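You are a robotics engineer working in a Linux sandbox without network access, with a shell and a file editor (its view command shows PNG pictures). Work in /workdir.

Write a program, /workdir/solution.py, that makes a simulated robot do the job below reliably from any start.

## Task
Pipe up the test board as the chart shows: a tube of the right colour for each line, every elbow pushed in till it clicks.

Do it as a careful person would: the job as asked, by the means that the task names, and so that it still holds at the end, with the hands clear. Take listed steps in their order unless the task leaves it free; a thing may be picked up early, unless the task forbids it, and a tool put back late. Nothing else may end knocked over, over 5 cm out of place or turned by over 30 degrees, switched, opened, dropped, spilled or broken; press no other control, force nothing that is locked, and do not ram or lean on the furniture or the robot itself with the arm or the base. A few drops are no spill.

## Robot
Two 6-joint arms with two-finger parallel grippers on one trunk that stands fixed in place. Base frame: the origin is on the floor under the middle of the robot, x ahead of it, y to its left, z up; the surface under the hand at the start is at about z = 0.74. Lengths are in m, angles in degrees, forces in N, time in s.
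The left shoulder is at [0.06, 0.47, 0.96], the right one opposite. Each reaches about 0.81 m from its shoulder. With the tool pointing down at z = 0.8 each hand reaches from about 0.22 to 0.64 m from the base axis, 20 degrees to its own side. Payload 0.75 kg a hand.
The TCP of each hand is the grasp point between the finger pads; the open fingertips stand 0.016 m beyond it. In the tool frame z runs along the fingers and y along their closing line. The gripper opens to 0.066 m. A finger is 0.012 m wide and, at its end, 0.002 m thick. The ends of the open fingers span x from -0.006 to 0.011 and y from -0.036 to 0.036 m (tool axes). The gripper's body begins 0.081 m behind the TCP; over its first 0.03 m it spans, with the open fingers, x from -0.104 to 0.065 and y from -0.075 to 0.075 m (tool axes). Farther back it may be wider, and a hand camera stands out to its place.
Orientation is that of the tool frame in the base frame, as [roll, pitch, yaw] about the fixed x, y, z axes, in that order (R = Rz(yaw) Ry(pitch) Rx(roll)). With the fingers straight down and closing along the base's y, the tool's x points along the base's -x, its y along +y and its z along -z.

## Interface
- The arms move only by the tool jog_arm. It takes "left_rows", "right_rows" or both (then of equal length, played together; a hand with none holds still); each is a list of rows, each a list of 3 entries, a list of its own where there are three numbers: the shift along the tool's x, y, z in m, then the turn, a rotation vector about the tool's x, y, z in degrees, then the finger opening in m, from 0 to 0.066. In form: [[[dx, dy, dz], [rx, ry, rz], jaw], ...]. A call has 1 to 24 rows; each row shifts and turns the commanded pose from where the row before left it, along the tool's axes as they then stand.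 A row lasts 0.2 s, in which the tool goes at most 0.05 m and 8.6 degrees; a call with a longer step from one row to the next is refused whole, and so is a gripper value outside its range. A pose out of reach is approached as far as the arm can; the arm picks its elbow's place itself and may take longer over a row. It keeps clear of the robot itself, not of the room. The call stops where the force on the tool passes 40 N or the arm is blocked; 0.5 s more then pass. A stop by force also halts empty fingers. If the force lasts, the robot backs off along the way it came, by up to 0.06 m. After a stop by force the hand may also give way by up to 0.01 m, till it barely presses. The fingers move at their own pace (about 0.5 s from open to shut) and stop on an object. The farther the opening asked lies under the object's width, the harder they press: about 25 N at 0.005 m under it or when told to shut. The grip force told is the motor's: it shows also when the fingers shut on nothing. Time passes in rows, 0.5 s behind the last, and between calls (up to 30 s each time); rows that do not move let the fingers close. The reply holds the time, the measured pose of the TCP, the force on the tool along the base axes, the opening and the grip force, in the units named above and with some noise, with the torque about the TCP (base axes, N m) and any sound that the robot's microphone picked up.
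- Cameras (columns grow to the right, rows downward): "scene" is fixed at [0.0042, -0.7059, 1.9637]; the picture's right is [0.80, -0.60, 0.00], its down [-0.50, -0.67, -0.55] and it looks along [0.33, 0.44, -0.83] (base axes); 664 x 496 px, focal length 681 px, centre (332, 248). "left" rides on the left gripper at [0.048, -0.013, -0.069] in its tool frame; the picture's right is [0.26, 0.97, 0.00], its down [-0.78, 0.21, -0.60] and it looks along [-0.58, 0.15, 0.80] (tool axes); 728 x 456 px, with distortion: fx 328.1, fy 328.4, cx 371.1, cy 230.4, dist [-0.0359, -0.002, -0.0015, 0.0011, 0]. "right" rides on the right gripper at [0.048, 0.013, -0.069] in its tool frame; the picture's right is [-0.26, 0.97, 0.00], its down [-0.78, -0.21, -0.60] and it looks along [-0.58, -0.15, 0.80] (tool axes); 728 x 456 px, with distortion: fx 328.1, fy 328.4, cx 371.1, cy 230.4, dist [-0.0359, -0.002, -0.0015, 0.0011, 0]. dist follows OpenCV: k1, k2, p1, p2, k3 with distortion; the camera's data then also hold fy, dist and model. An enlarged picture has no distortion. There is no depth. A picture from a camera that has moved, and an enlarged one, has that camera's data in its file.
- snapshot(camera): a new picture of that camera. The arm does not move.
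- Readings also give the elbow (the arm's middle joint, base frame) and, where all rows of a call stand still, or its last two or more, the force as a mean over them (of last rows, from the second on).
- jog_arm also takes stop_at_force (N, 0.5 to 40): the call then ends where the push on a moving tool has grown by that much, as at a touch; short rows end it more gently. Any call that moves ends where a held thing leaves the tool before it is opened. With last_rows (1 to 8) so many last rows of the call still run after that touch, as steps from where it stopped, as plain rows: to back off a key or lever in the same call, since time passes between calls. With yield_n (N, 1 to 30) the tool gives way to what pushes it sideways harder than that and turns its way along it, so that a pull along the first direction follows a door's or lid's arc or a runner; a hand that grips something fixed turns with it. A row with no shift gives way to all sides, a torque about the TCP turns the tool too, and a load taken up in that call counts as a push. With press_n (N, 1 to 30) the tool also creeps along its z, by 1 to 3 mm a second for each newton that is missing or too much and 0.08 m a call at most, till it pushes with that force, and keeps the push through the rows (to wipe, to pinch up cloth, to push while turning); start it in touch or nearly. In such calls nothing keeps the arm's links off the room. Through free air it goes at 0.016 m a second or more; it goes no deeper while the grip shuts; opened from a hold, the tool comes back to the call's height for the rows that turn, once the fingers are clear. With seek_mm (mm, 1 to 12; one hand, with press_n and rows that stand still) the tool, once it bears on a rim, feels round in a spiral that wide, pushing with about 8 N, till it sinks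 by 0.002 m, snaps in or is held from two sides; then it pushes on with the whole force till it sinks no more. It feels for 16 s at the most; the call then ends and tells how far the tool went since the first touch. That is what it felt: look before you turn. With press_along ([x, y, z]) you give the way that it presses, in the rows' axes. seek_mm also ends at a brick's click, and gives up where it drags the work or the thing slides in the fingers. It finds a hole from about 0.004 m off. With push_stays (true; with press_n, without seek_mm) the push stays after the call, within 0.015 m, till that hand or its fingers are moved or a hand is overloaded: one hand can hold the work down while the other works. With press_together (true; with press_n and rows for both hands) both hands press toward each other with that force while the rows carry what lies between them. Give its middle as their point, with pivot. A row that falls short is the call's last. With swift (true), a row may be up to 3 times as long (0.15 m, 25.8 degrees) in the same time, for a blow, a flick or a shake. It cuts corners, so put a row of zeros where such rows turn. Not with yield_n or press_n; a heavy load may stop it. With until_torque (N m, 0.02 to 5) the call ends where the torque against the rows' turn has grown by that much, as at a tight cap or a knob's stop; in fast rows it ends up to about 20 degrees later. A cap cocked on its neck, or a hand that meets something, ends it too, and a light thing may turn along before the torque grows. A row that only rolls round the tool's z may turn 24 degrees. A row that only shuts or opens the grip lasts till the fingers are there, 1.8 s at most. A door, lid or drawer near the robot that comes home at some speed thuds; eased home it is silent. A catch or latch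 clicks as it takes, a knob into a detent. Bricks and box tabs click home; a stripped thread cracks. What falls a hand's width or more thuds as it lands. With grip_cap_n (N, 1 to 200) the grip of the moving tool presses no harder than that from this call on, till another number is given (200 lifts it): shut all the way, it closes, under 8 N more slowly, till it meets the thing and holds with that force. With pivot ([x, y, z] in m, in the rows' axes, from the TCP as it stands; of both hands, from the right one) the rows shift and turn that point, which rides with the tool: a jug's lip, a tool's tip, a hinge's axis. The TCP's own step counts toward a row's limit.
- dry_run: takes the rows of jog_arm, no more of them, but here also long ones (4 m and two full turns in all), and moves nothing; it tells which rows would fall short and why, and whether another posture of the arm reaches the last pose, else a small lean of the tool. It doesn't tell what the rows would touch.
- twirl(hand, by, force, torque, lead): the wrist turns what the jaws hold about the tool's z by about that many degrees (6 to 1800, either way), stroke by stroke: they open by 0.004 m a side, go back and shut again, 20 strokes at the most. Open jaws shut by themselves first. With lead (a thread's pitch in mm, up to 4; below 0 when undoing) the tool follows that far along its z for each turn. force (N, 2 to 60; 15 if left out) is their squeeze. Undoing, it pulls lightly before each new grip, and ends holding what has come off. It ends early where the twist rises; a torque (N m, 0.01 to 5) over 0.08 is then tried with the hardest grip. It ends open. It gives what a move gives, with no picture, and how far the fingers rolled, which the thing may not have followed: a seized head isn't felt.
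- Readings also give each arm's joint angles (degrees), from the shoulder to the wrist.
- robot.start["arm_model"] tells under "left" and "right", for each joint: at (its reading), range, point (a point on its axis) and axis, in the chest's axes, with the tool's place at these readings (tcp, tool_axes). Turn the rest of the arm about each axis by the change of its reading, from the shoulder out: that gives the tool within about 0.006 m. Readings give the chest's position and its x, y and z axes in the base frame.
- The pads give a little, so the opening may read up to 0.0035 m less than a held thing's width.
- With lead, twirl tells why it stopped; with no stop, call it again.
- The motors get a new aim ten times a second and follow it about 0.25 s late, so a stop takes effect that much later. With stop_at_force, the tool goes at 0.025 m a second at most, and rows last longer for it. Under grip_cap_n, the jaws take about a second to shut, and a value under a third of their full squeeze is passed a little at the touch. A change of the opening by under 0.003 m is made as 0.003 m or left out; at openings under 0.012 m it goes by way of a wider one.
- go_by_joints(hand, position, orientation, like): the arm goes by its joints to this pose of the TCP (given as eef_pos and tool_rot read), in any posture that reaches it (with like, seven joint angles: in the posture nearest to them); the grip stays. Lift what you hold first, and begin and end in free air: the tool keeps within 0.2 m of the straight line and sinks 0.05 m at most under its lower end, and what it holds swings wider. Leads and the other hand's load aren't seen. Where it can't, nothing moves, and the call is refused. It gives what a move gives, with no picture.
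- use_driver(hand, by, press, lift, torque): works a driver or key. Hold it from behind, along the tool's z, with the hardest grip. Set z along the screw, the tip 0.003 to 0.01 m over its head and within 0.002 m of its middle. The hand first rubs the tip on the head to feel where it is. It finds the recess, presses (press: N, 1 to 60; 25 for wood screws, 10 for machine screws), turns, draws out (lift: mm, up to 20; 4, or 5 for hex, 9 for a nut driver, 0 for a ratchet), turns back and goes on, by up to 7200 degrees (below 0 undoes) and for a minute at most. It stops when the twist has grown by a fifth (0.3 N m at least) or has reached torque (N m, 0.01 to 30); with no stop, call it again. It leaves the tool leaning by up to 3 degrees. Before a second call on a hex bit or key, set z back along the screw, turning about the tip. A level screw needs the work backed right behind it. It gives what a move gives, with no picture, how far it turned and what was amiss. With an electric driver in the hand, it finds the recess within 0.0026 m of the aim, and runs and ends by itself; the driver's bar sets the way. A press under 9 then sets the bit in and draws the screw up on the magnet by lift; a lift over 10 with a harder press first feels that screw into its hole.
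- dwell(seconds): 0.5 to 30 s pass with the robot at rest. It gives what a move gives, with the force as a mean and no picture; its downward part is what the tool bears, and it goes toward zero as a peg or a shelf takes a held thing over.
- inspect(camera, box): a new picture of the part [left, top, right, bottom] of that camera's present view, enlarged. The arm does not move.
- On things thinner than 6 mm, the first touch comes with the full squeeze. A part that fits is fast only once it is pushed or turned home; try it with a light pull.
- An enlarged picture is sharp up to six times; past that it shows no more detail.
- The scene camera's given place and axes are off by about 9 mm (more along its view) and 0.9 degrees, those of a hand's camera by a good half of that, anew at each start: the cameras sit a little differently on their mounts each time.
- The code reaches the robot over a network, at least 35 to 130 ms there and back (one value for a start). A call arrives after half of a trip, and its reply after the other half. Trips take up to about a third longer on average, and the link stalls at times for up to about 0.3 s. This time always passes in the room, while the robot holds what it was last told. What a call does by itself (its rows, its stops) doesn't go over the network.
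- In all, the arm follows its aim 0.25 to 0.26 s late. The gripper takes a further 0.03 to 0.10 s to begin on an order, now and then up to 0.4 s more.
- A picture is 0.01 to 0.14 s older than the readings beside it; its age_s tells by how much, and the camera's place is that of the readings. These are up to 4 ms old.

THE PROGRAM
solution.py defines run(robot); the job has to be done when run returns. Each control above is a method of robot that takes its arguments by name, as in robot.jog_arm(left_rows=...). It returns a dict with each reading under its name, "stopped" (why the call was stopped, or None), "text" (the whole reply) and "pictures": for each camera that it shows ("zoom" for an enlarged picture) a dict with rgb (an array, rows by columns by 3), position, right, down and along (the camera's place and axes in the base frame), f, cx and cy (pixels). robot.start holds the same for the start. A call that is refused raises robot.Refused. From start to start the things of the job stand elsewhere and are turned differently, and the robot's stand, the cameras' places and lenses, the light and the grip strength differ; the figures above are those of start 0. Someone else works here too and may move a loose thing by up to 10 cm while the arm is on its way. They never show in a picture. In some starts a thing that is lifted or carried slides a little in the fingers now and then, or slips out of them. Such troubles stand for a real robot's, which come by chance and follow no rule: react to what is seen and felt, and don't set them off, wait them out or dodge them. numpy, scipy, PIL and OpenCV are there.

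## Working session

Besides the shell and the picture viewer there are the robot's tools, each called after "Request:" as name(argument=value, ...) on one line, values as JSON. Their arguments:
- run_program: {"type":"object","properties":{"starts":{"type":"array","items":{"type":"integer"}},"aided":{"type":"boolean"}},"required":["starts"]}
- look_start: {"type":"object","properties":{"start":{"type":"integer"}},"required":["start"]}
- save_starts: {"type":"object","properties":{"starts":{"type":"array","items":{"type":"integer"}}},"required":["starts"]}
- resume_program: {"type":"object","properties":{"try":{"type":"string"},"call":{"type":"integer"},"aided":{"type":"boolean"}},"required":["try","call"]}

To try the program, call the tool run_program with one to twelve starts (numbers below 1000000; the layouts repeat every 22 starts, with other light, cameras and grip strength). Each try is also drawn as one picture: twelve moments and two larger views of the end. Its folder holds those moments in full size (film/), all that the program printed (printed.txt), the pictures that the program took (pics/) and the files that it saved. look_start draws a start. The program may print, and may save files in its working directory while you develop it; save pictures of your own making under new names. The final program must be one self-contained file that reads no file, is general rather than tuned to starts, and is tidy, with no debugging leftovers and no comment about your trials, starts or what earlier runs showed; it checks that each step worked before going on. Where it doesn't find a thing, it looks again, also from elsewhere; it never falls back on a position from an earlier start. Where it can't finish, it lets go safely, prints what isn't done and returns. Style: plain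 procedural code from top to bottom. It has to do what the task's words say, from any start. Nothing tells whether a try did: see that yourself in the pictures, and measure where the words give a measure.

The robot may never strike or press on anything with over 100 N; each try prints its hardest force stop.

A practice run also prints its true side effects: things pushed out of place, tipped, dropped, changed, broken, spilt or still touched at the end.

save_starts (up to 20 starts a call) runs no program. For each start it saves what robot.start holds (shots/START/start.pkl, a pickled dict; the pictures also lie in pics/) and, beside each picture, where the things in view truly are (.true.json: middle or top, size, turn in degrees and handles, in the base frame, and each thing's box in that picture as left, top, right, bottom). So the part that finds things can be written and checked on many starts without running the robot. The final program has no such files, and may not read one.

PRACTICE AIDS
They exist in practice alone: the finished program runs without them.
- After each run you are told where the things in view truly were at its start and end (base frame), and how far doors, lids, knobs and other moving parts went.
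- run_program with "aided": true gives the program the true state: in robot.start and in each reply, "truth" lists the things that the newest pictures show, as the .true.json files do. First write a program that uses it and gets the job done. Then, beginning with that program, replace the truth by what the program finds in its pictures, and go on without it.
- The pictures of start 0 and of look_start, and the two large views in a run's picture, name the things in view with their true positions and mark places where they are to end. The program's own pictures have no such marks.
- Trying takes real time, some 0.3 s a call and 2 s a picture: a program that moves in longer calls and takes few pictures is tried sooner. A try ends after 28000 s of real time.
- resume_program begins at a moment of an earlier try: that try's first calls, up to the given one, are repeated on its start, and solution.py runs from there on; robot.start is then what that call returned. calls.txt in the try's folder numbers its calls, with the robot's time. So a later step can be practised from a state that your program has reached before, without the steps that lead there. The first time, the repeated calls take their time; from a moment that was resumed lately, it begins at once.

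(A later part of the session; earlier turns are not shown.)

```bash
cd /workdir && cat src/c_camera.py src/d_board.py src/f_z_chart.py; cat dev/ends.py
```

```text
# ---------------------------------------------------------------- pictures

def nominal_mount(hand):
    """The pose of a hand's camera in the tool's frame, as built."""
    side = SIDE[hand]
    right = unit(np.array([-0.2558 * side, 0.9667, 0.0]))
    along = unit(np.array([-0.5769, -0.1527 * side, 0.8024]))
    return frame(np.column_stack([right, np.cross(along, right), along]),
                 [0.0478, 0.01265 * side, -0.06935])


def given_pose(picture):
    u, _, v = np.linalg.svd(np.column_stack([picture["right"], picture["down"], picture["along"]]))
    return frame(u @ v, picture["position"])


def camera_at(hand, q):
    return forward(hand, q) @ world.mount[hand]


def make_view(hand, picture):
    """A picture with the true pose of its camera, and the fingers that may hide things in it."""
    given = shifted(given_pose(picture), -world.camera_bias[hand])
    world.read[hand] = joints_for_reading(hand, world.read[hand], given @ inverse(nominal_mount(hand)))
    fingers = [[part[:FINGER_BALLS] for part in arm_balls(side, joints(side))] for side in HANDS]
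    return Record(hand=hand, rgb=picture["rgb"], read=world.read[hand], pose=camera_at(hand, joints(hand)),
                  fingers=[np.concatenate(parts) for parts in zip(*fingers)],
                  focal=np.array([picture["f"], picture.get("fy", picture["f"])]),
                  centre=np.array([picture["cx"], picture["cy"]]), dist=picture.get("dist"))


def project(view, points, pose=None):
    """Pixels of points in a view; `pose` puts the camera elsewhere."""
    local = place(inverse(view.pose if pose is None else pose), points)
    xy = local[..., :2] / np.maximum(local[..., 2:], 1e-3)
    if view.dist is not None:
        k1, k2, p1, p2, k3 = view.dist
        x, y = xy[..., 0], xy[..., 1]
        r = np.minimum(x * x + y * y, 3)
        gain = 1 + r * (k1 + r * (k2 + r * k3))
        xy = np.stack([x * gain + 2 * p1 * x * y + p2 * (r + 2 * x * x),
                       y * gain + p1 * (r + 2 * y * y) + 2 * p2 * x * y], axis=-1)
    return xy * view.focal + view.centre


def rays(view, pixels):
    """The directions in which pixels of a view look."""
    xy = (np.asarray(pixels, float).reshape(-1, 2) - view.centre) / view.focal
    if view.dist is not None and len(xy):
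        xy = cv2.undistortPoints(xy[:, None], np.eye(3), np.asarray(view.dist, float))[:, 0]
    return unit(np.column_stack([xy, np.ones(len(xy))]) @ view.pose[:3, :3].T)


def in_picture(view, pixels, border=0):
    size = np.array(view.rgb.shape[1::-1])
    return np.all((pixels >= border) & (pixels <= size - 1 - border), axis=-1)


def is_hidden(eyes, points, balls):
    """Whether balls stand between each eye and each point."""
    sights, middles = (np.float32(spots - eyes[..., None, :]) for spots in (points, balls[0]))
    ahead = unit(sights) @ np.swapaxes(middles, -1, -2)
    along = np.clip(ahead, 0, length(sights)[..., None])
    squares = (middles ** 2).sum(-1)[..., None, :] + along * (along - 2 * ahead)
    return np.any(squares < (balls[1] + 0.0012) ** 2, axis=-1)


def come_to_rest():
    """Pictures are older than their readings, so let the last move die away before taking one."""
    if not world.still:
        time.sleep(0.5)
        world.still = True


def snapshot(hand):
    come_to_rest()
    return make_view(hand, listen(world.robot.snapshot(camera=hand))["pictures"][hand])


def close_up(hand, point, radius):
    """An enlarged picture of what lies within `radius` of a point; None if it is out of view."""
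    lens, camera = world.lens[hand], camera_at(hand, joints(hand))
    depth = place(inverse(camera), point)[2]
    size = np.array(lens.rgb.shape[1::-1])
    middle = project(lens, point, camera)
    if depth < 0.02 or not in_picture(lens, middle, 2):
        return None
    half = size * np.clip(radius * lens.focal[0] / depth / size[1], 1 / 12, 1 / 2)
    middle = np.clip(middle, half, size - half)
    box = np.concatenate([middle - half, middle + half]).round().astype(int).tolist()
    come_to_rest()
    return make_view(hand, listen(world.robot.inspect(camera=hand, box=box))["pictures"]["zoom"])


def flatten(view, plane, xs, ys, image=None):
    """The picture as it lies on the x-y plane of the frame `plane`."""
    grid = np.stack([*np.meshgrid(xs, ys), np.zeros((len(ys), len(xs)))], axis=-1)
    pixels = project(view, place(plane, grid)).astype(np.float32)
    return cv2.remap(view.rgb if image is None else image, pixels[..., 0], pixels[..., 1], cv2.INTER_LINEAR)


# ---------------------------------------------------------------- the board, and calibration on it

# The ports' mouths in the board's frame: x to the right, y away from the robot.
PORTS = {name: np.array([x, y, 0]) / 1000 for name, (x, y) in {
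    "1": (-109, 48), "2": (-109, -10), "3": (-109, -68), "G": (-49, 70), "C": (105, 74),
    "X": (-49, 0), "A": (-16, 0), "B": (17, 0), "P": (50, 0), "UP": (105, -6),
    "IN": (-49, -78), "OUT": (-13, -78), "AUX": (25, -78), "DOWN": (105, -66)}.items()}
PORT_POINTS = np.array(list(PORTS.values()))
CHART_POINTS = 1.17 * PORT_POINTS  # the chart is an enlarged plan of the board
BLUE_VALVE = np.array(list(itertools.product((-71, 67), (-48, 21), (-26, -5)))) / 1000  # its corners
VALVE_PORTS = "X", "A", "B", "P"  # where a blue elbow is hard to see, should it have to be taken again


def mouth(port):
    return place(world.board, PORTS[port])


def chart_pose(board, spots):
    """The plane of a chart that stands at x, y from its usual place behind the board, and is turned by z."""
    foot = frame(turn(2, spots[..., 2]), spots * FLAT + [0, 0.2, -PORT_HEIGHT])
    return board @ foot @ frame(turn(0, 60 * DEG)) @ frame(origin=(0, 0.161, 0))


def find_rings(view, plane, half_x, half_y, step=0.0007):
    """Middles of the rings on a plane, told by their concentric edges."""
    xs, ys = np.arange(-half_x, half_x, step), np.arange(-half_y, half_y, step)
    image = cv2.GaussianBlur(flatten(view, plane, xs, ys).astype(np.float32), (0, 0), 0.6)
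    dx, dy = cv2.Sobel(image, -1, 1, 0) / 8, cv2.Sobel(image, -1, 0, 1) / 8
    ones = np.ones(3, np.float32)
    xx, yy, xy = (dx * dx) @ ones, (dy * dy) @ ones, (dx * dy) @ ones
    power = xx + yy + 0.5 * cv2.GaussianBlur(xx + yy, (0, 0), 0.002 / step) + 6
    reach = int(0.009 / step)
    y, x = np.mgrid[-reach:reach + 1, -reach:reach + 1] * step * 1000
    radius, bearing = np.hypot(x, y), np.arctan2(y, x)
    weight = ((radius > 2.3) & (radius < 7.5)) / np.maximum(radius, 1)
    weight /= weight.sum()
    score = (cv2.filter2D((xx - yy) / power, -1, weight * np.cos(2 * bearing))
             + cv2.filter2D(2 * xy / power, -1, weight * np.sin(2 * bearing)))
    peak = (score == cv2.dilate(score, np.ones((reach, reach)))) & (score > 0.28)
    i, j = np.nonzero(peak[1:-1, 1:-1])
    i, j = i + 1, j + 1
    across = (score[i, j + 1] - score[i, j - 1]) / (4 * score[i, j] - 2 * score[i, j + 1] - 2 * score[i, j - 1] + 1e-9)
    along = (score[i + 1, j] - score[i - 1, j]) / (4 * score[i, j] - 2 * score[i + 1, j] - 2 * score[i - 1, j] + 1e-9)
    return np.column_stack([xs[j] + across * step, ys[i] + along * step, np.zeros(len(i))])


def match_ports(rings, max_shift, max_turn):
    """The best way to lay the ports over the rings: port numbers and ring numbers."""
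    best, pairs = 0, np.zeros((2, 0), int)
    for angle in np.arange(-max_turn, max_turn + 1, 2) * DEG:
        for scale in (0.92, 0.96, 1, 1.04, 1.08):
            ports = scale * PORT_POINTS @ turn(2, angle).T
            shifts = (rings[:, None] - ports).reshape(-1, 3)
            shifts = shifts[length(shifts) < max_shift]
            if len(shifts):
                gaps = length((ports + shifts[:, None])[:, :, None] - rings)
                score = np.maximum(0, 1 - (gaps.min(axis=2) / 0.007) ** 2).sum(axis=1)
                if score.max() > best:
                    best, gaps = score.max(), gaps[score.argmax()]
                    found = np.nonzero(gaps.min(axis=1) < 0.007)[0]
                    pairs = found, gaps[found].argmin(axis=1)
    return pairs


def sighting(view, thing, points, pixels):
    """A record that a view shows points of the board or the chart at these pixels."""
    return Record(hand=view.hand, read=view.read, lens=Record(focal=view.focal, centre=view.centre, dist=view.dist),
                  thing=thing, points=points, pixels=pixels)


def sight_ports(view, max_shift, max_turn):
    """The ports that a view shows, if the board is within a shift and a turn (degrees) of where it is thought."""
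    rings = find_rings(view, world.board, 0.125 + max_shift, 0.1 + max_shift)
    ports, found = match_ports(rings, max_shift, max_turn)
    return sighting(view, "board", PORT_POINTS[ports], project(view, place(world.board, rings[found])))


def fit_calibration():
    """Fit the poses of board and chart, the joints' zero errors and the cameras' seats to all sightings."""
    arm_spread = [1 * DEG, 0.6 * DEG, 0.8 * DEG, 2.5 * DEG, 2 * DEG, 2.5 * DEG] + [0.4 * DEG] * 3 + [0.005] * 3
    spreads = np.array([0.3, 0.1, 0.1, 0.0007] + 2 * arm_spread + [0.1, 0.1, 0.3])

    def unpack(x):
        board = frame(turn(2, x[..., 0] - np.pi / 2), x[..., 1:4] + [0.46, -0.03, TABLE_Z + PORT_HEIGHT])
        arms = {hand: (x[..., at:at + 6], nominal_mount(hand) @ nudge(x[..., at + 6:at + 12]))
                for hand, at in zip(HANDS, (4, 16))}
        return {"board": board, "chart": chart_pose(board, x[..., 28:])}, arms

    def errors(x):
        things, arms = unpack(x)
        return np.concatenate([
            project(seen.lens, place(things[seen.thing], seen.points),
                    forward(seen.hand, seen.read + arms[seen.hand][0]) @ arms[seen.hand][1]) - seen.pixels
            for seen in world.sightings], axis=1).reshape(len(x), -1)

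    for slack in (30, 10, 3, 1.5, 1, 1, 1):
        world.calibration = improve(world.calibration, errors, slack, (0.5 / spreads) ** 2)[0]
    things, arms = unpack(world.calibration)
    world.board, world.chart = things["board"], things["chart"]
    for hand in HANDS:
        world.offset[hand], world.mount[hand] = arms[hand]
    return np.median(np.abs(errors(world.calibration[None])))


def aim_camera(hand, point, distance, tilt, heading, roll, ahead=0.3, aside=0):
    """Tool pose(s) from which the hand's camera sees `point` ahead of the fingertips."""
    pose = tool_pose(np.zeros(3), tilt, heading, roll)
    camera = pose @ world.mount[hand]
    sight = unit(camera[..., :3, 2] - ahead * camera[..., :3, 1] + aside * camera[..., :3, 0])
    return shifted(pose, point - np.asarray(distance)[..., None] * sight - camera[..., :3, 3])


def outward(hand, point):
    """The heading from a hand's shoulder to a point."""
    return np.arctan2(*(point - world.shoulder[hand])[1::-1])


def calibration_postures(hand, count):
    """Postures that look at the board and differ as much as they can in the wrist."""
    draw = np.random.default_rng(0).uniform
    middle = world.board[:3, 3]
    poses = aim_camera(hand, middle, draw(0.24, 0.36, 1500), draw(0, 55, 1500) * DEG,
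                       outward(hand, middle) + draw(-100, 100, 1500) * DEG, draw(-np.pi, np.pi, 1500))
    q, margin = solve_joints(hand, poses)
    sight = unit(middle - (poses @ world.mount[hand])[:, :3, 3])
    q = q[(margin > 10 * DEG) & (sight[:, 2] < -0.72) & (poses[:, 2, 3] > 0.93) & (poses[:, 0, 3] < middle[0] + 0.03)]
    chosen = [q[np.argmin(length(q[:, 3:] - [0, 70 * DEG, 0]))]]
    while len(chosen) < count:
        gaps = length((q[:, None] - chosen) * [2, 2, 2, 1.3, 1.3, 0.6]).min(axis=1)
        chosen.append(q[gaps.argmax()])
    return sorted(chosen, key=lambda angles: angles[5])


def calibrate():
    """Find the board and learn from its ports how far the arms' readings are off."""
    world.sightings = []
    for hand in HANDS:
        park(OTHER[hand])
        for dx, dy in ((0, 0), (0, 0.07), (0, -0.07), (-0.06, 0), (0.06, 0)):
            middle = world.board[:3, 3] + [dx, dy, 0]
            travel(hand, aim_camera(hand, middle, 0.33, 42 * DEG, outward(hand, middle), SIDE[hand] * 150 * DEG))
            seen = sight_ports(snapshot(hand), 0.14, 26)
            if len(seen.points) >= 10:
                break
        else:
            raise Setback("the board was not found")
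        world.sightings.append(seen)
        error, postures = fit_calibration(), calibration_postures(hand, 9)
        for number, q in enumerate(postures if joints(hand)[5] < 0 else postures[::-1]):
            travel(hand, forward(hand, q))
            seen = sight_ports(snapshot(hand), 0.04 if number < 4 else 0.02, 8)
            if len(seen.points) >= 7:
                world.sightings.append(seen)
                error = fit_calibration()
        note("calibrated", hand, error)
        if sum(seen.hand == hand for seen in world.sightings) < 6 or error > 0.7:
            raise Setback("the arms could not be calibrated on the board")


# ---------------------------------------------------------------- reading the chart

def find_chart(views):
    """Fit the chart to the circles that the views show and align them with it; False if too few are found."""
    plane, maps, circles = world.chart @ np.diag([1.4, 1.4, 1.4, 1]), [], []
    for view in views:
        blank = np.ones(view.rgb.shape[:2], np.uint8)
        pixels = project(view, place(plane, find_rings(view, plane, 0.25, 0.14)))
        circles.append(pixels[in_picture(view, pixels)])
        blank[tuple(circles[-1].round().astype(int).T[::-1])] = 0
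        maps.append(cv2.distanceTransform(blank, cv2.DIST_L2, 5))
    spot = world.calibration[28:]
    for half, step, blur in (((0.18, 0.09, 0.12), 0.008, 9), ((0.028,) * 3, 0.004, 6), ((0.008,) * 3, 0.002, 4)):
        spots = spot + lattice(0, half, step).reshape(-1, 3) * [1, 1, 4]
        near = [stack_maps(view, [np.exp(-(image / blur) ** 2)]) for view, image in zip(views, maps)]
        score = evidence(views, near, place(chart_pose(world.board, spots), CHART_POINTS), 0.3)[0].mean(axis=(1, 2))
        spot = spots[score.argmax()]
    note("chart", spot, score.max())
    if score.max() < 0.5:
        return False
    world.calibration[28:], world.chart = spot, chart_pose(world.board, spot)
    world.chart_box = (-0.21, -0.17, -0.3), (0.225, 0.15, 0)
    world.sightings += [align_with_chart(view, pixels) for view, pixels in zip(views, circles) if len(pixels)]
    return True


def align_with_chart(view, circles):
    """Correct a view's pose so that the chart's ports fall on the circles seen, and tell which those are."""
    points, given, x = place(world.chart, CHART_POINTS), view.pose, np.zeros(6)

    def errors(x):
        return (project(view, points, given @ nudge(x)) - nearest).reshape(len(x), -1)

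    for slack in (6, 6, 4, 3, 2, 1.5):
        nearest = circles[length(project(view, points)[:, None] - circles).argmin(axis=1)]
        x = improve(x, errors, slack, np.repeat([1e3, 1e4], 3))[0]
        view.pose = given @ nudge(x)
    found = length(project(view, points) - nearest) < 1.5
    return sighting(view, "chart", CHART_POINTS[found], nearest[found])


def line_costs(toll, cells):
    """For each two cells of a grid, the least toll of a line with few corners that joins them."""
    steps = [step for step in itertools.product((-1, 0, 1), repeat=2) if any(step)]
    cost = np.full((len(steps), len(cells)) + toll.shape, 1e4, np.float32)
    cost[:, np.arange(len(cells)), cells[:, 0], cells[:, 1]] = 0
    for _ in range(sum(toll.shape)):
        turned = cost.min(axis=0) + 3
        for n, step in enumerate(steps):
            onward = np.roll(np.minimum(cost[n], turned), step, axis=(1, 2)) + np.float32(np.hypot(*step) * toll)
            cost[n] = np.minimum(cost[n], onward)
    return cost.min(axis=0)[:, cells[:, 0], cells[:, 1]]


def read_lines(views):
    """The lines of the chart: colour and the two ports of each."""
    grid, lines = lattice(0, (0.16, 0.12, 0), 0.002)[:, :, 0], []
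    gaps = length(grid - CHART_POINTS[:, None, None])
    maps = [stack_maps(view, [np.clip(colour_strength(view, colour) / 0.4, 0, 1) for colour in COLOURS])
            for view in views]
    paints = np.clip(2 * evidence(views, maps, place(world.chart, grid), 0.1)[0] - 0.4, 0, 1)
    leaving = np.array([paints[(gap > 0.008) & (gap < 0.013)].sum(axis=0) for gap in gaps])
    for number, colour in enumerate(COLOURS):
        ends = np.nonzero((leaving.argmax(axis=1) == number) & (leaving.max(axis=1) > 0.6))[0]
        if 0 < len(ends) <= 8 and len(ends) % 2 == 0:
            toll = 0.01 + (gaps[ends].min(axis=0) > 0.009) * (3 - paints[..., number] - 2 * paints.max(axis=2))
            costs = line_costs(toll, np.array([np.unravel_index(gaps[n].argmin(), toll.shape) for n in ends]))
            pairings = np.array(list(itertools.permutations(range(len(ends))))).reshape(-1, len(ends) // 2, 2)
            total = costs[pairings[..., 0], pairings[..., 1]].sum(axis=1)
            note(colour, np.unique(total.round(1))[:3], np.sort(leaving)[:, -1].min(), np.sort(leaving)[:, -2].max())
            for pair in pairings[total.argmin()]:
                lines.append(Record(colour=colour, ports=[list(PORTS)[ends[n]] for n in pair], restarts=0))
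    return lines


def read_chart():
    """Read the chart, by turns with each hand, till two readings agree; its circles also improve the calibration."""
    readings = []
    for hand in 3 * HANDS[::-1]:
        park(OTHER[hand])
        face = place(world.chart, lattice(0, (0.22, 0.12, 0), 0.04).reshape(-1, 3))
        views = look_over(hand, face, 7, 0.38, world.chart[:3, 2])
        if find_chart(views):
            lines = read_lines(views)
            fit_calibration()
            reading = {(line.colour, *sorted(line.ports)) for line in lines}
            if reading in readings and sorted(port for line in lines for port in line.ports) == sorted(PORTS):
                return lines
            readings.append(reading)
    raise Setback("the chart could not be read")
"""ends.py RUN starts... : the board in the last film frame, enlarged"""
import cv2,glob,sys,numpy as np
out=[]
for s in sys.argv[2:]:
    im=cv2.imread(sorted(glob.glob(f'/workdir/runs/{sys.argv[1]}_start{s}/film/*.png'))[-1]); h,w=im.shape[:2]
    c=cv2.resize(im[int(h*.34):int(h*.70),int(w*.28):int(w*.70)],None,fx=3.3,fy=3.3,interpolation=cv2.INTER_CUBIC)
    cv2.putText(c,s,(8,30),0,1,(255,255,255),2); out.append(c)
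while len(out)%2: out.append(out[0]*0)
cv2.imwrite('/workdir/tmp/a.png',np.vstack([np.hstack(out[i:i+2]) for i in range(0,len(out),2)]))
```

```bash
cd /workdir && cmp solution.py runs/054_start200/solution.py && echo "solution.py is the file that was run" && python3 - <<'E'
import cv2,glob,numpy as np,os
for name,starts in (('a',(200,201,202,203,204,205)),('b',(207,208,209,210,211,206))):
    out=[]
    for s in starts:
        im=cv2.imread(sorted(glob.glob(f'runs/054_start{s}/film/*.png'))[-1]); h,w=im.shape[:2]
        c=cv2.resize(im[int(h*.34):int(h*.70),int(w*.28):int(w*.70)],(640,410),interpolation=cv2.INTER_CUBIC)
        cv2.putText(c,str(s),(8,30),0,1,(255,255,255),2)
        ps=sorted(glob.glob(f'runs/054_start{s}/pics/*.png'),key=lambda p:int(os.path.basename(p).split('_')[0]))
        out.append(np.hstack([c]+[cv2.resize(cv2.imread(p),(654,410)) for p in (ps[-5],ps[-2])]))
        print(s,[os.path.basename(p) for p in ps[-7:]],repr(open(f'runs/054_start{s}/printed.txt').read()[:40]))
    cv2.imwrite(f'tmp/{name}1.png',np.vstack(out[:3])); cv2.imwrite(f'tmp/{name}2.png',np.vstack(out[3:]))
E
```

```text
solution.py is the file that was run
200 ['1351_zoom.png', '1472_left.png', '1474_left.png', '1476_left.png', '1478_left.png', '1480_left.png', '1482_left.png'] ''
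201 ['5849_zoom.png', '5958_left.png', '5960_left.png', '5962_left.png', '5964_left.png', '5967_left.png', '5969_left.png'] ''
202 ['1469_zoom.png', '1587_left.png', '1589_left.png', '1591_left.png', '1593_left.png', '1595_left.png', '1597_left.png'] ''
203 ['2013_zoom.png', '2127_left.png', '2129_left.png', '2131_left.png', '2133_left.png', '2135_left.png', '2139_left.png'] ''
204 ['1412_zoom.png', '1537_left.png', '1539_left.png', '1541_left.png', '1543_left.png', '1545_left.png', '1547_left.png'] ''
205 ['1409_zoom.png', '1522_left.png', '1524_left.png', '1527_left.png', '1529_left.png', '1531_left.png', '1533_left.png'] ''
207 ['1308_zoom.png', '1435_left.png', '1437_left.png', '1439_left.png', '1441_left.png', '1444_left.png', '1446_left.png'] ''
208 ['1425_zoom.png', '1546_left.png', '1549_left.png', '1552_left.png', '1554_left.png', '1556_left.png', '1558_left.png'] ''
209 ['1322_zoom.png', '1435_left.png', '1437_left.png', '1440_left.png', '1442_left.png', '1444_left.png', '1447_left.png'] ''
210 ['1651_zoom.png', '1776_left.png', '1778_left.png', '1780_left.png', '1782_left.png', '1784_left.png', '1786_left.png'] ''
211 ['3519_zoom.png', '3632_left.png', '3634_left.png', '3636_left.png', '3638_left.png', '3641_left.png', '3643_left.png'] ''
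206 ['209_right.png', '211_right.png', '213_right.png', '216_right.png', '218_right.png', '220_right.png', '222_right.png'] 'Not done: all lines (OpenCV(4.12.0) /io/'
```

View /workdir/tmp/a1.png

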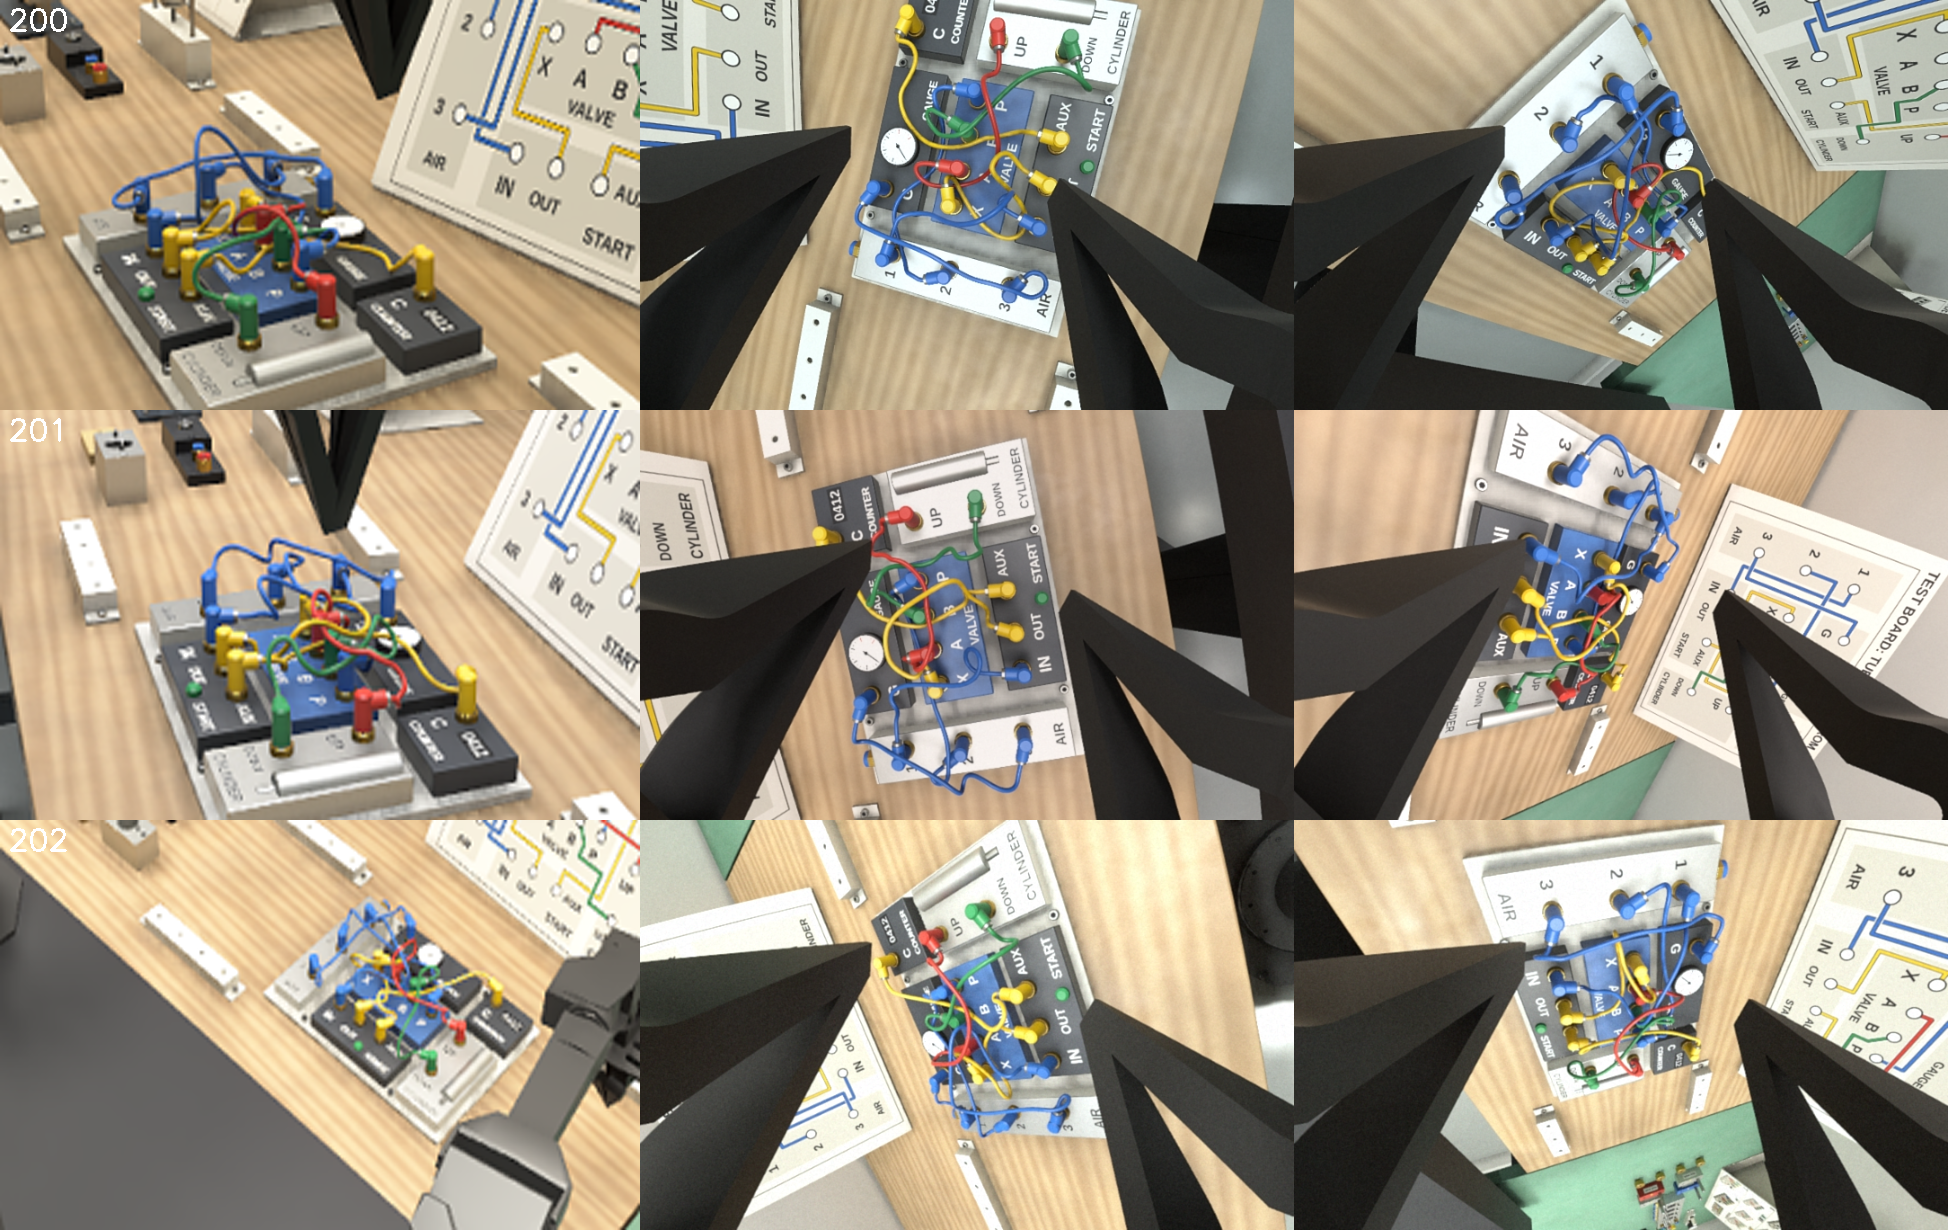

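View /workdir/tmp/a2.png

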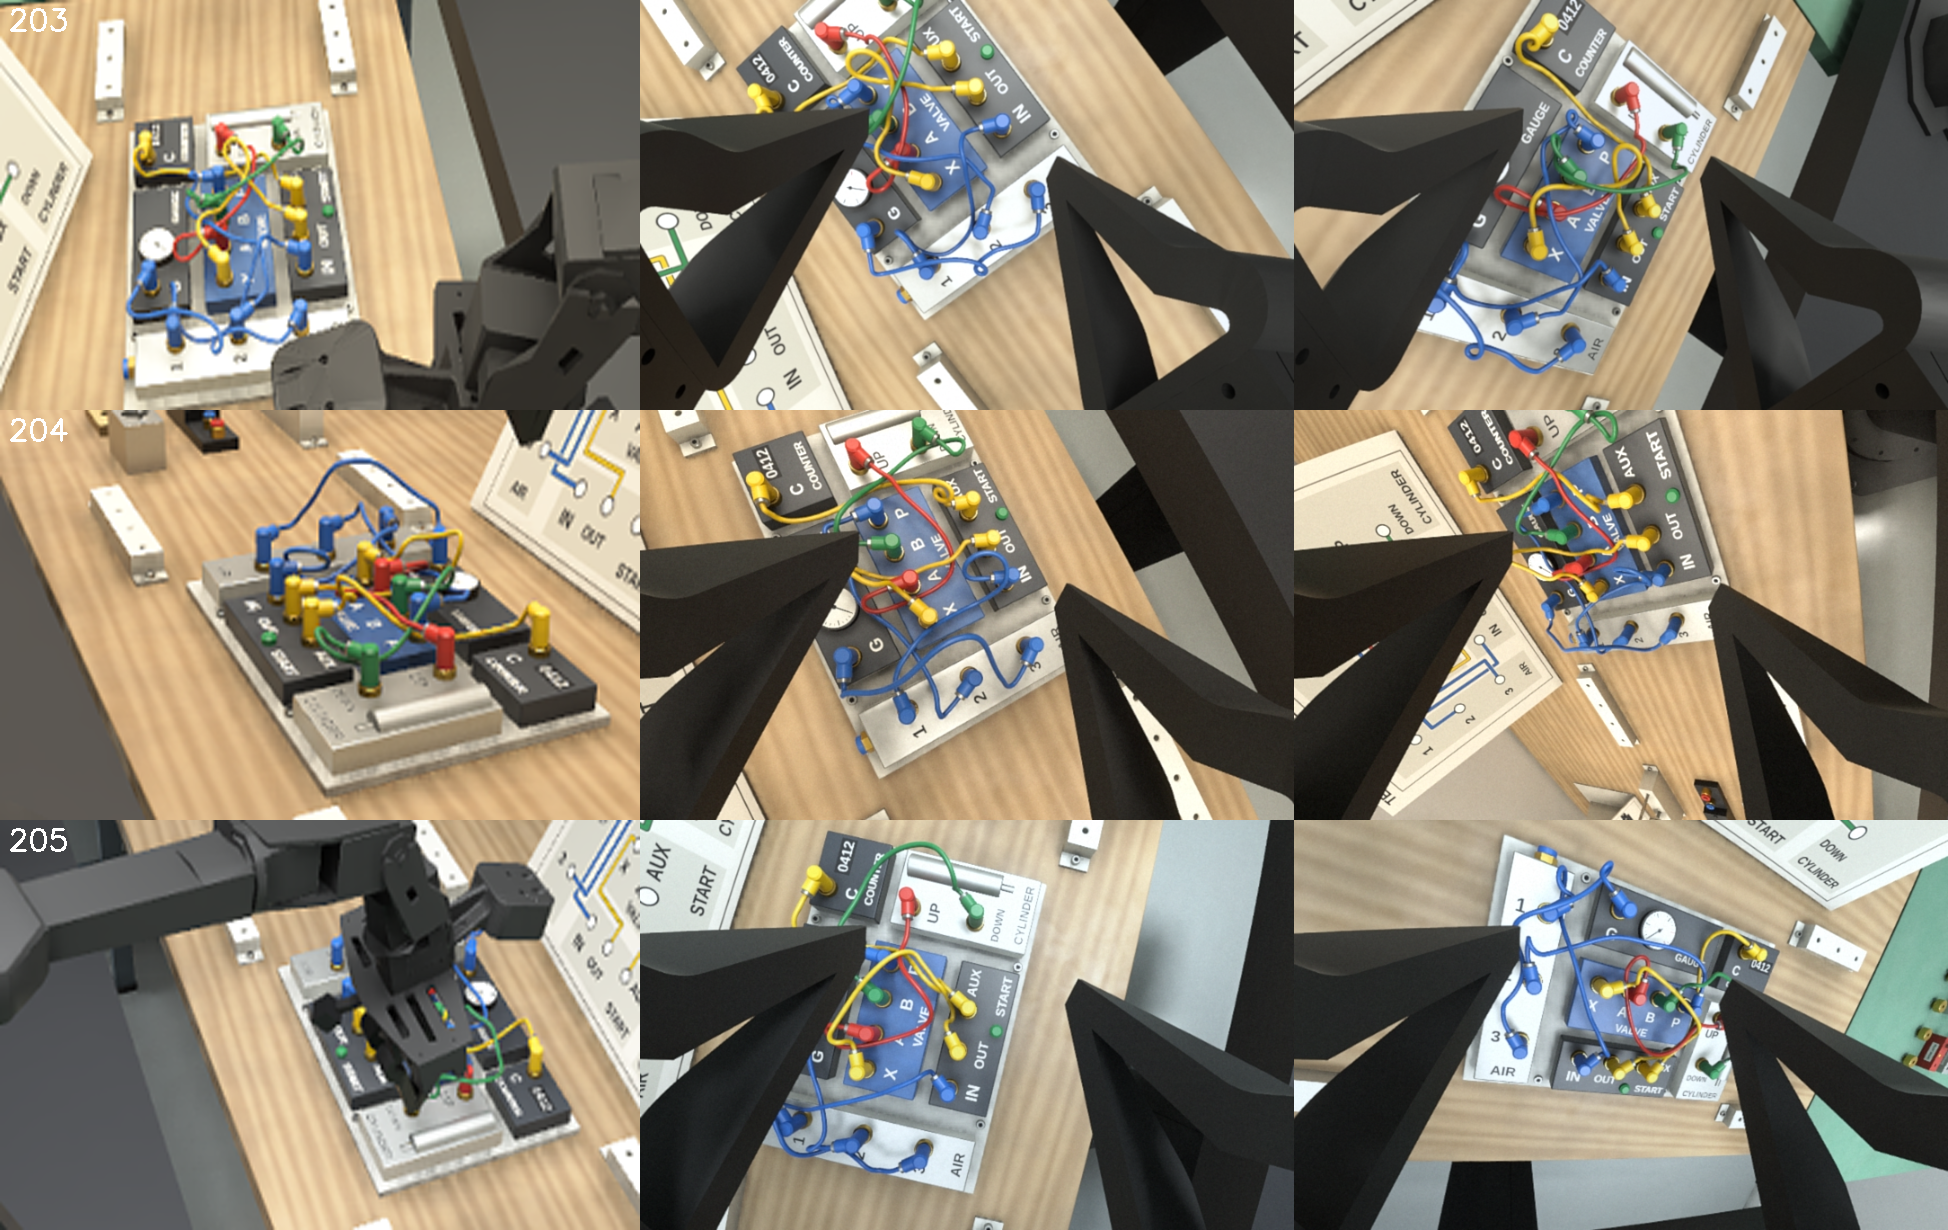

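View /workdir/tmp/b1.png

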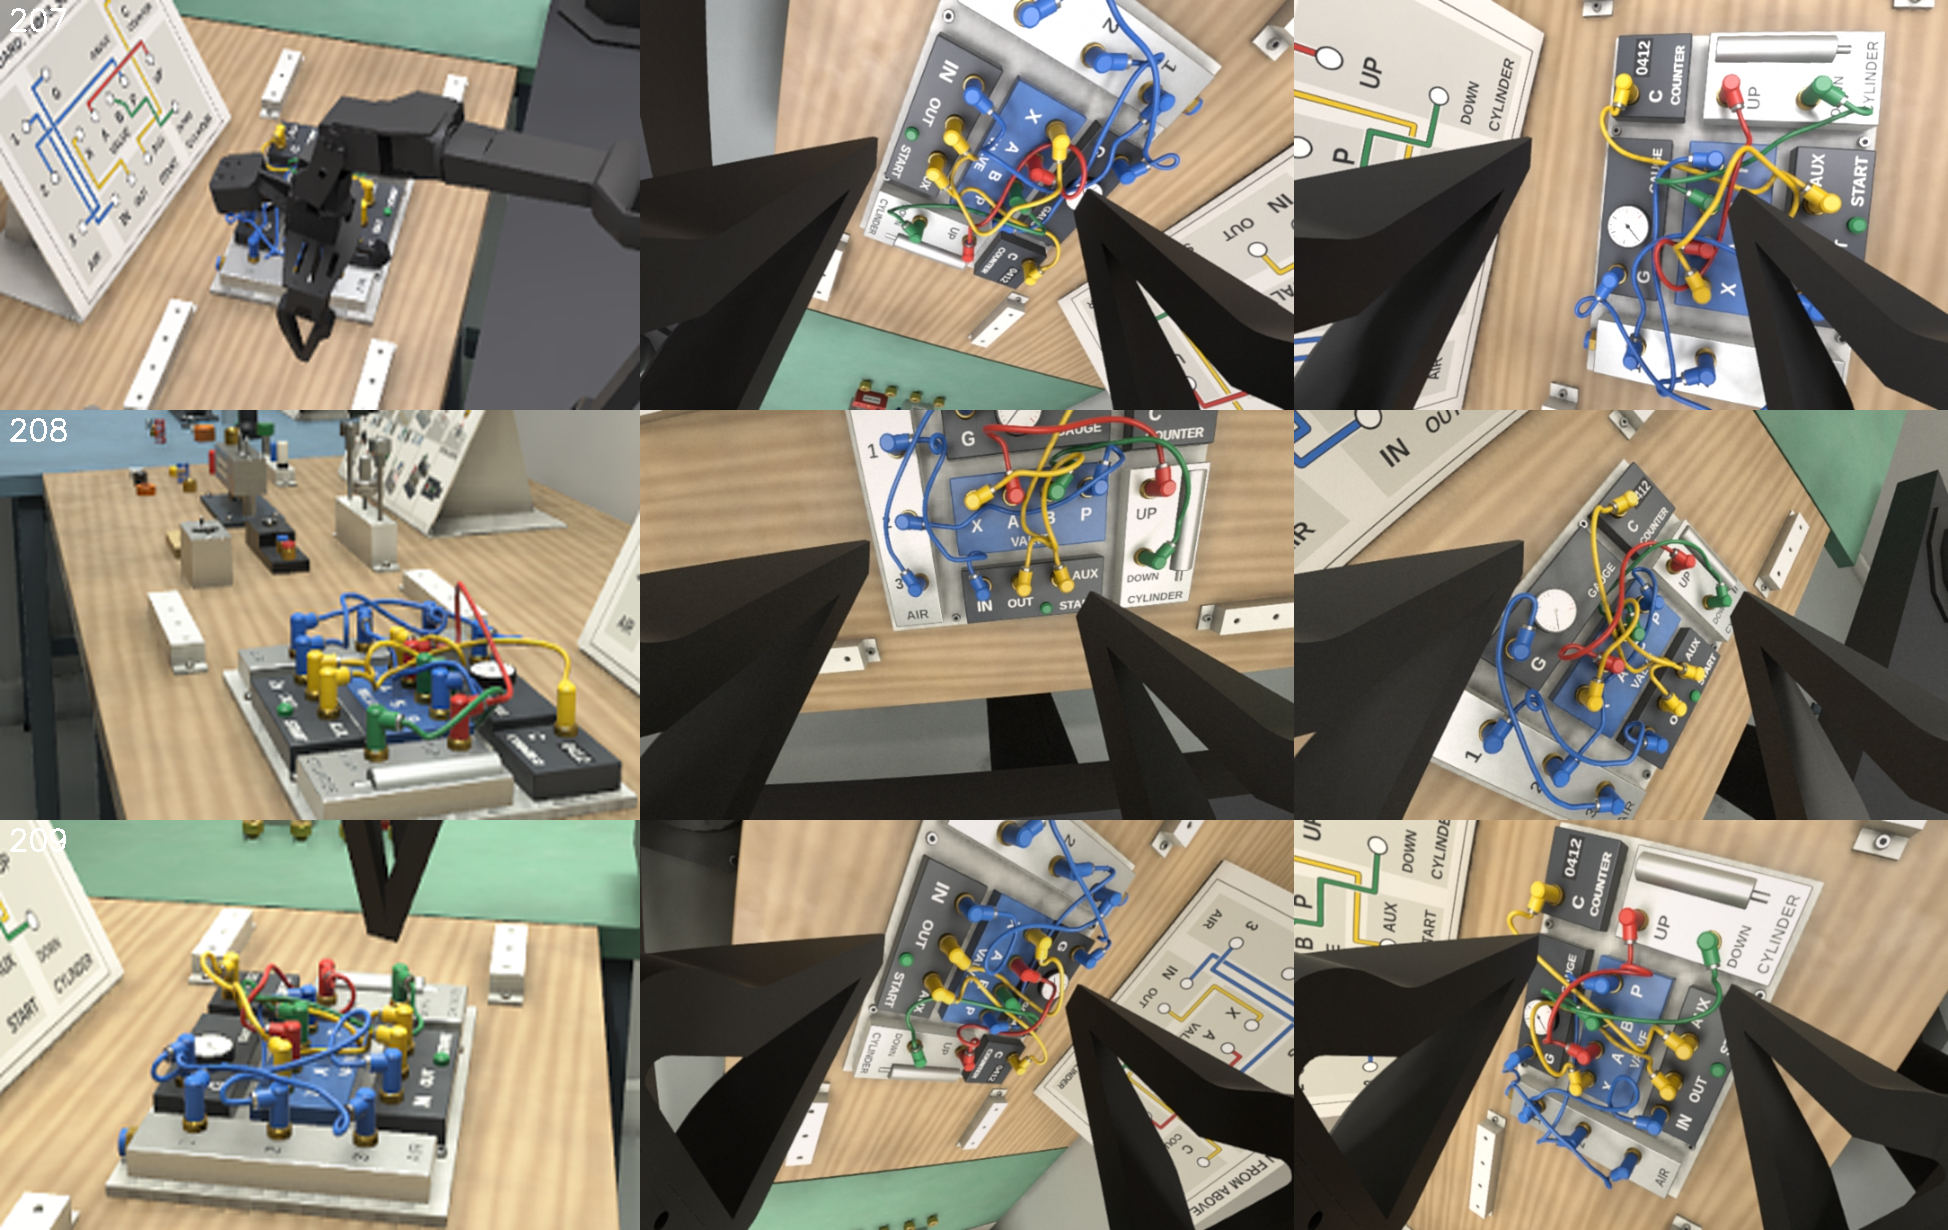

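View /workdir/tmp/b2.png

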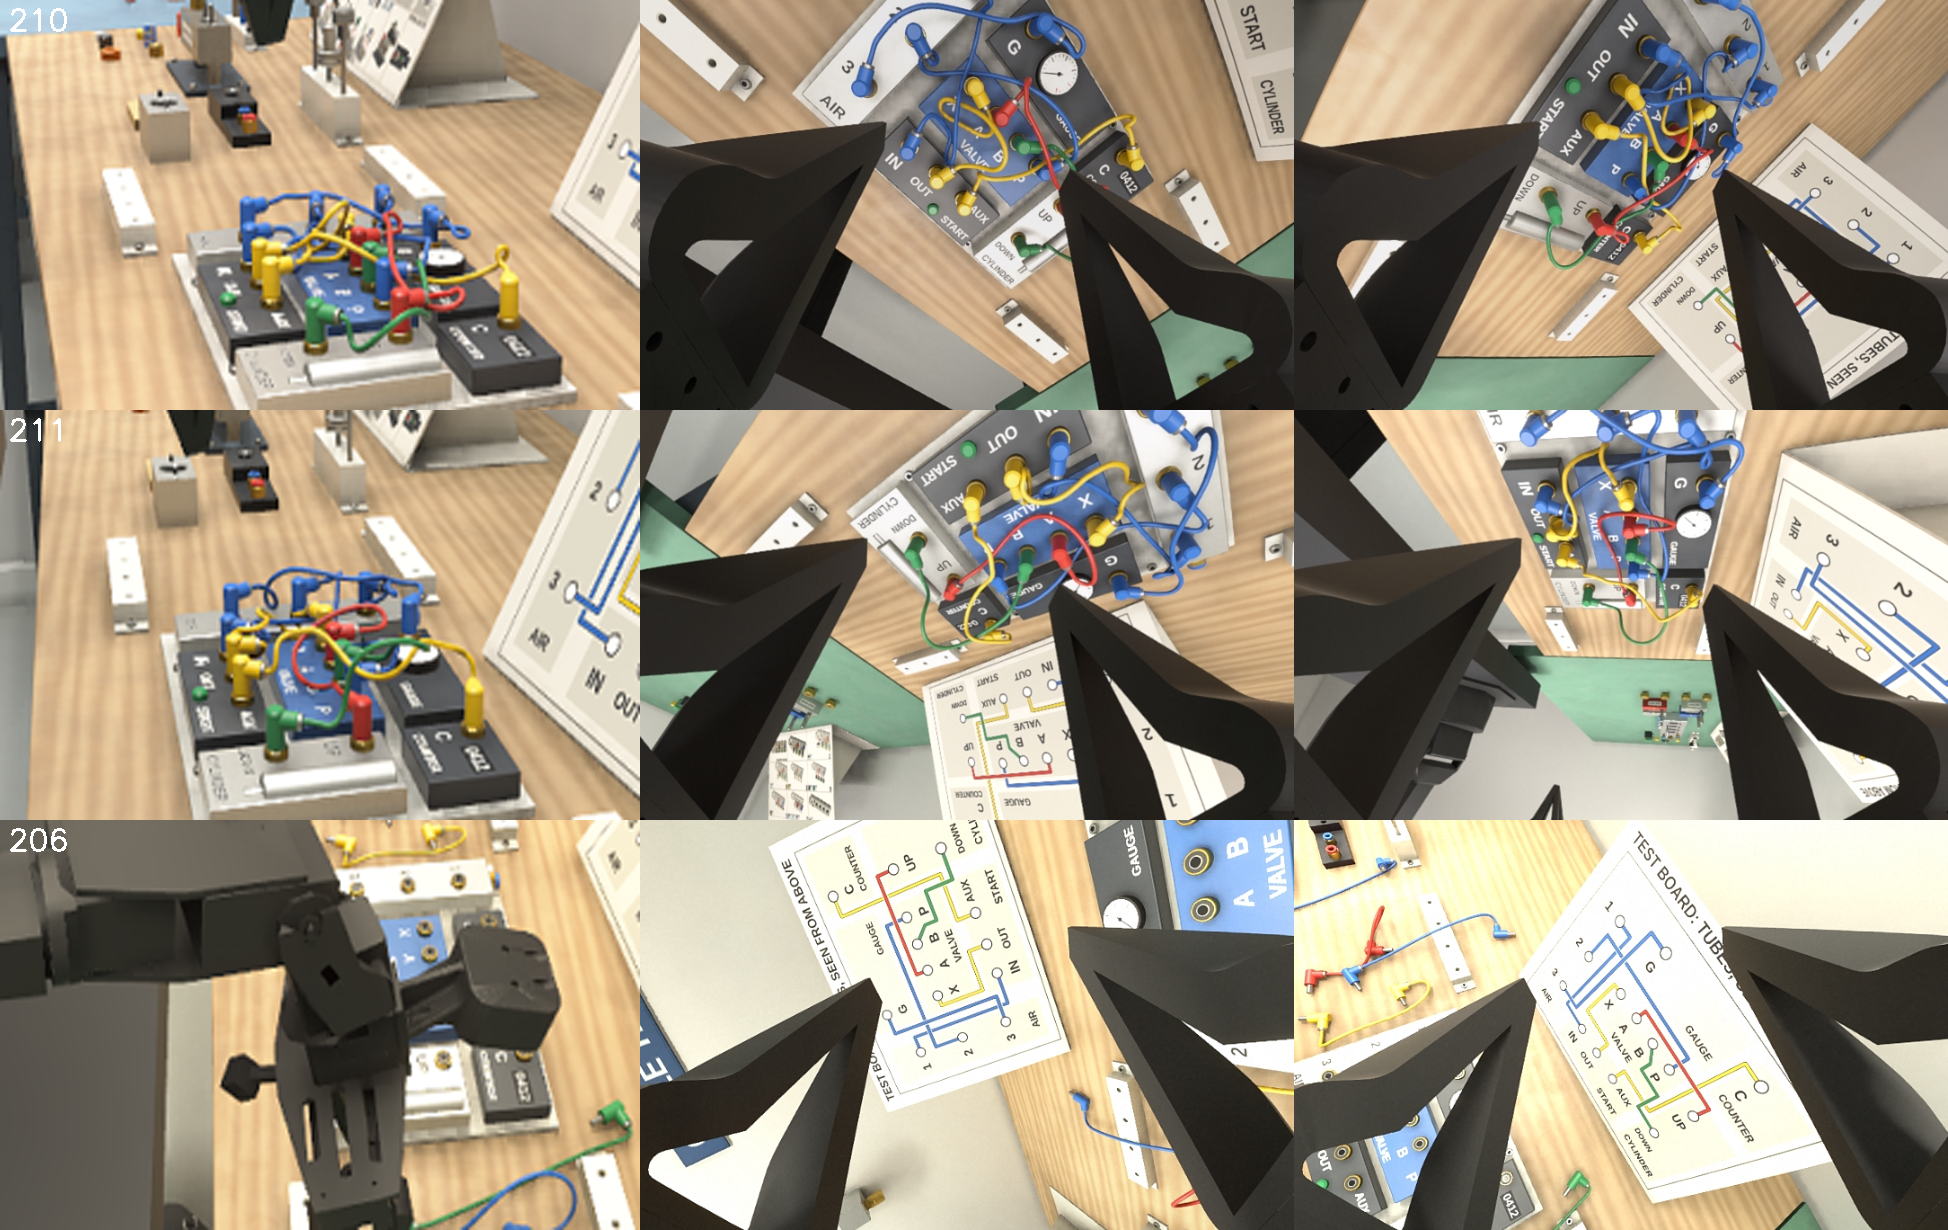

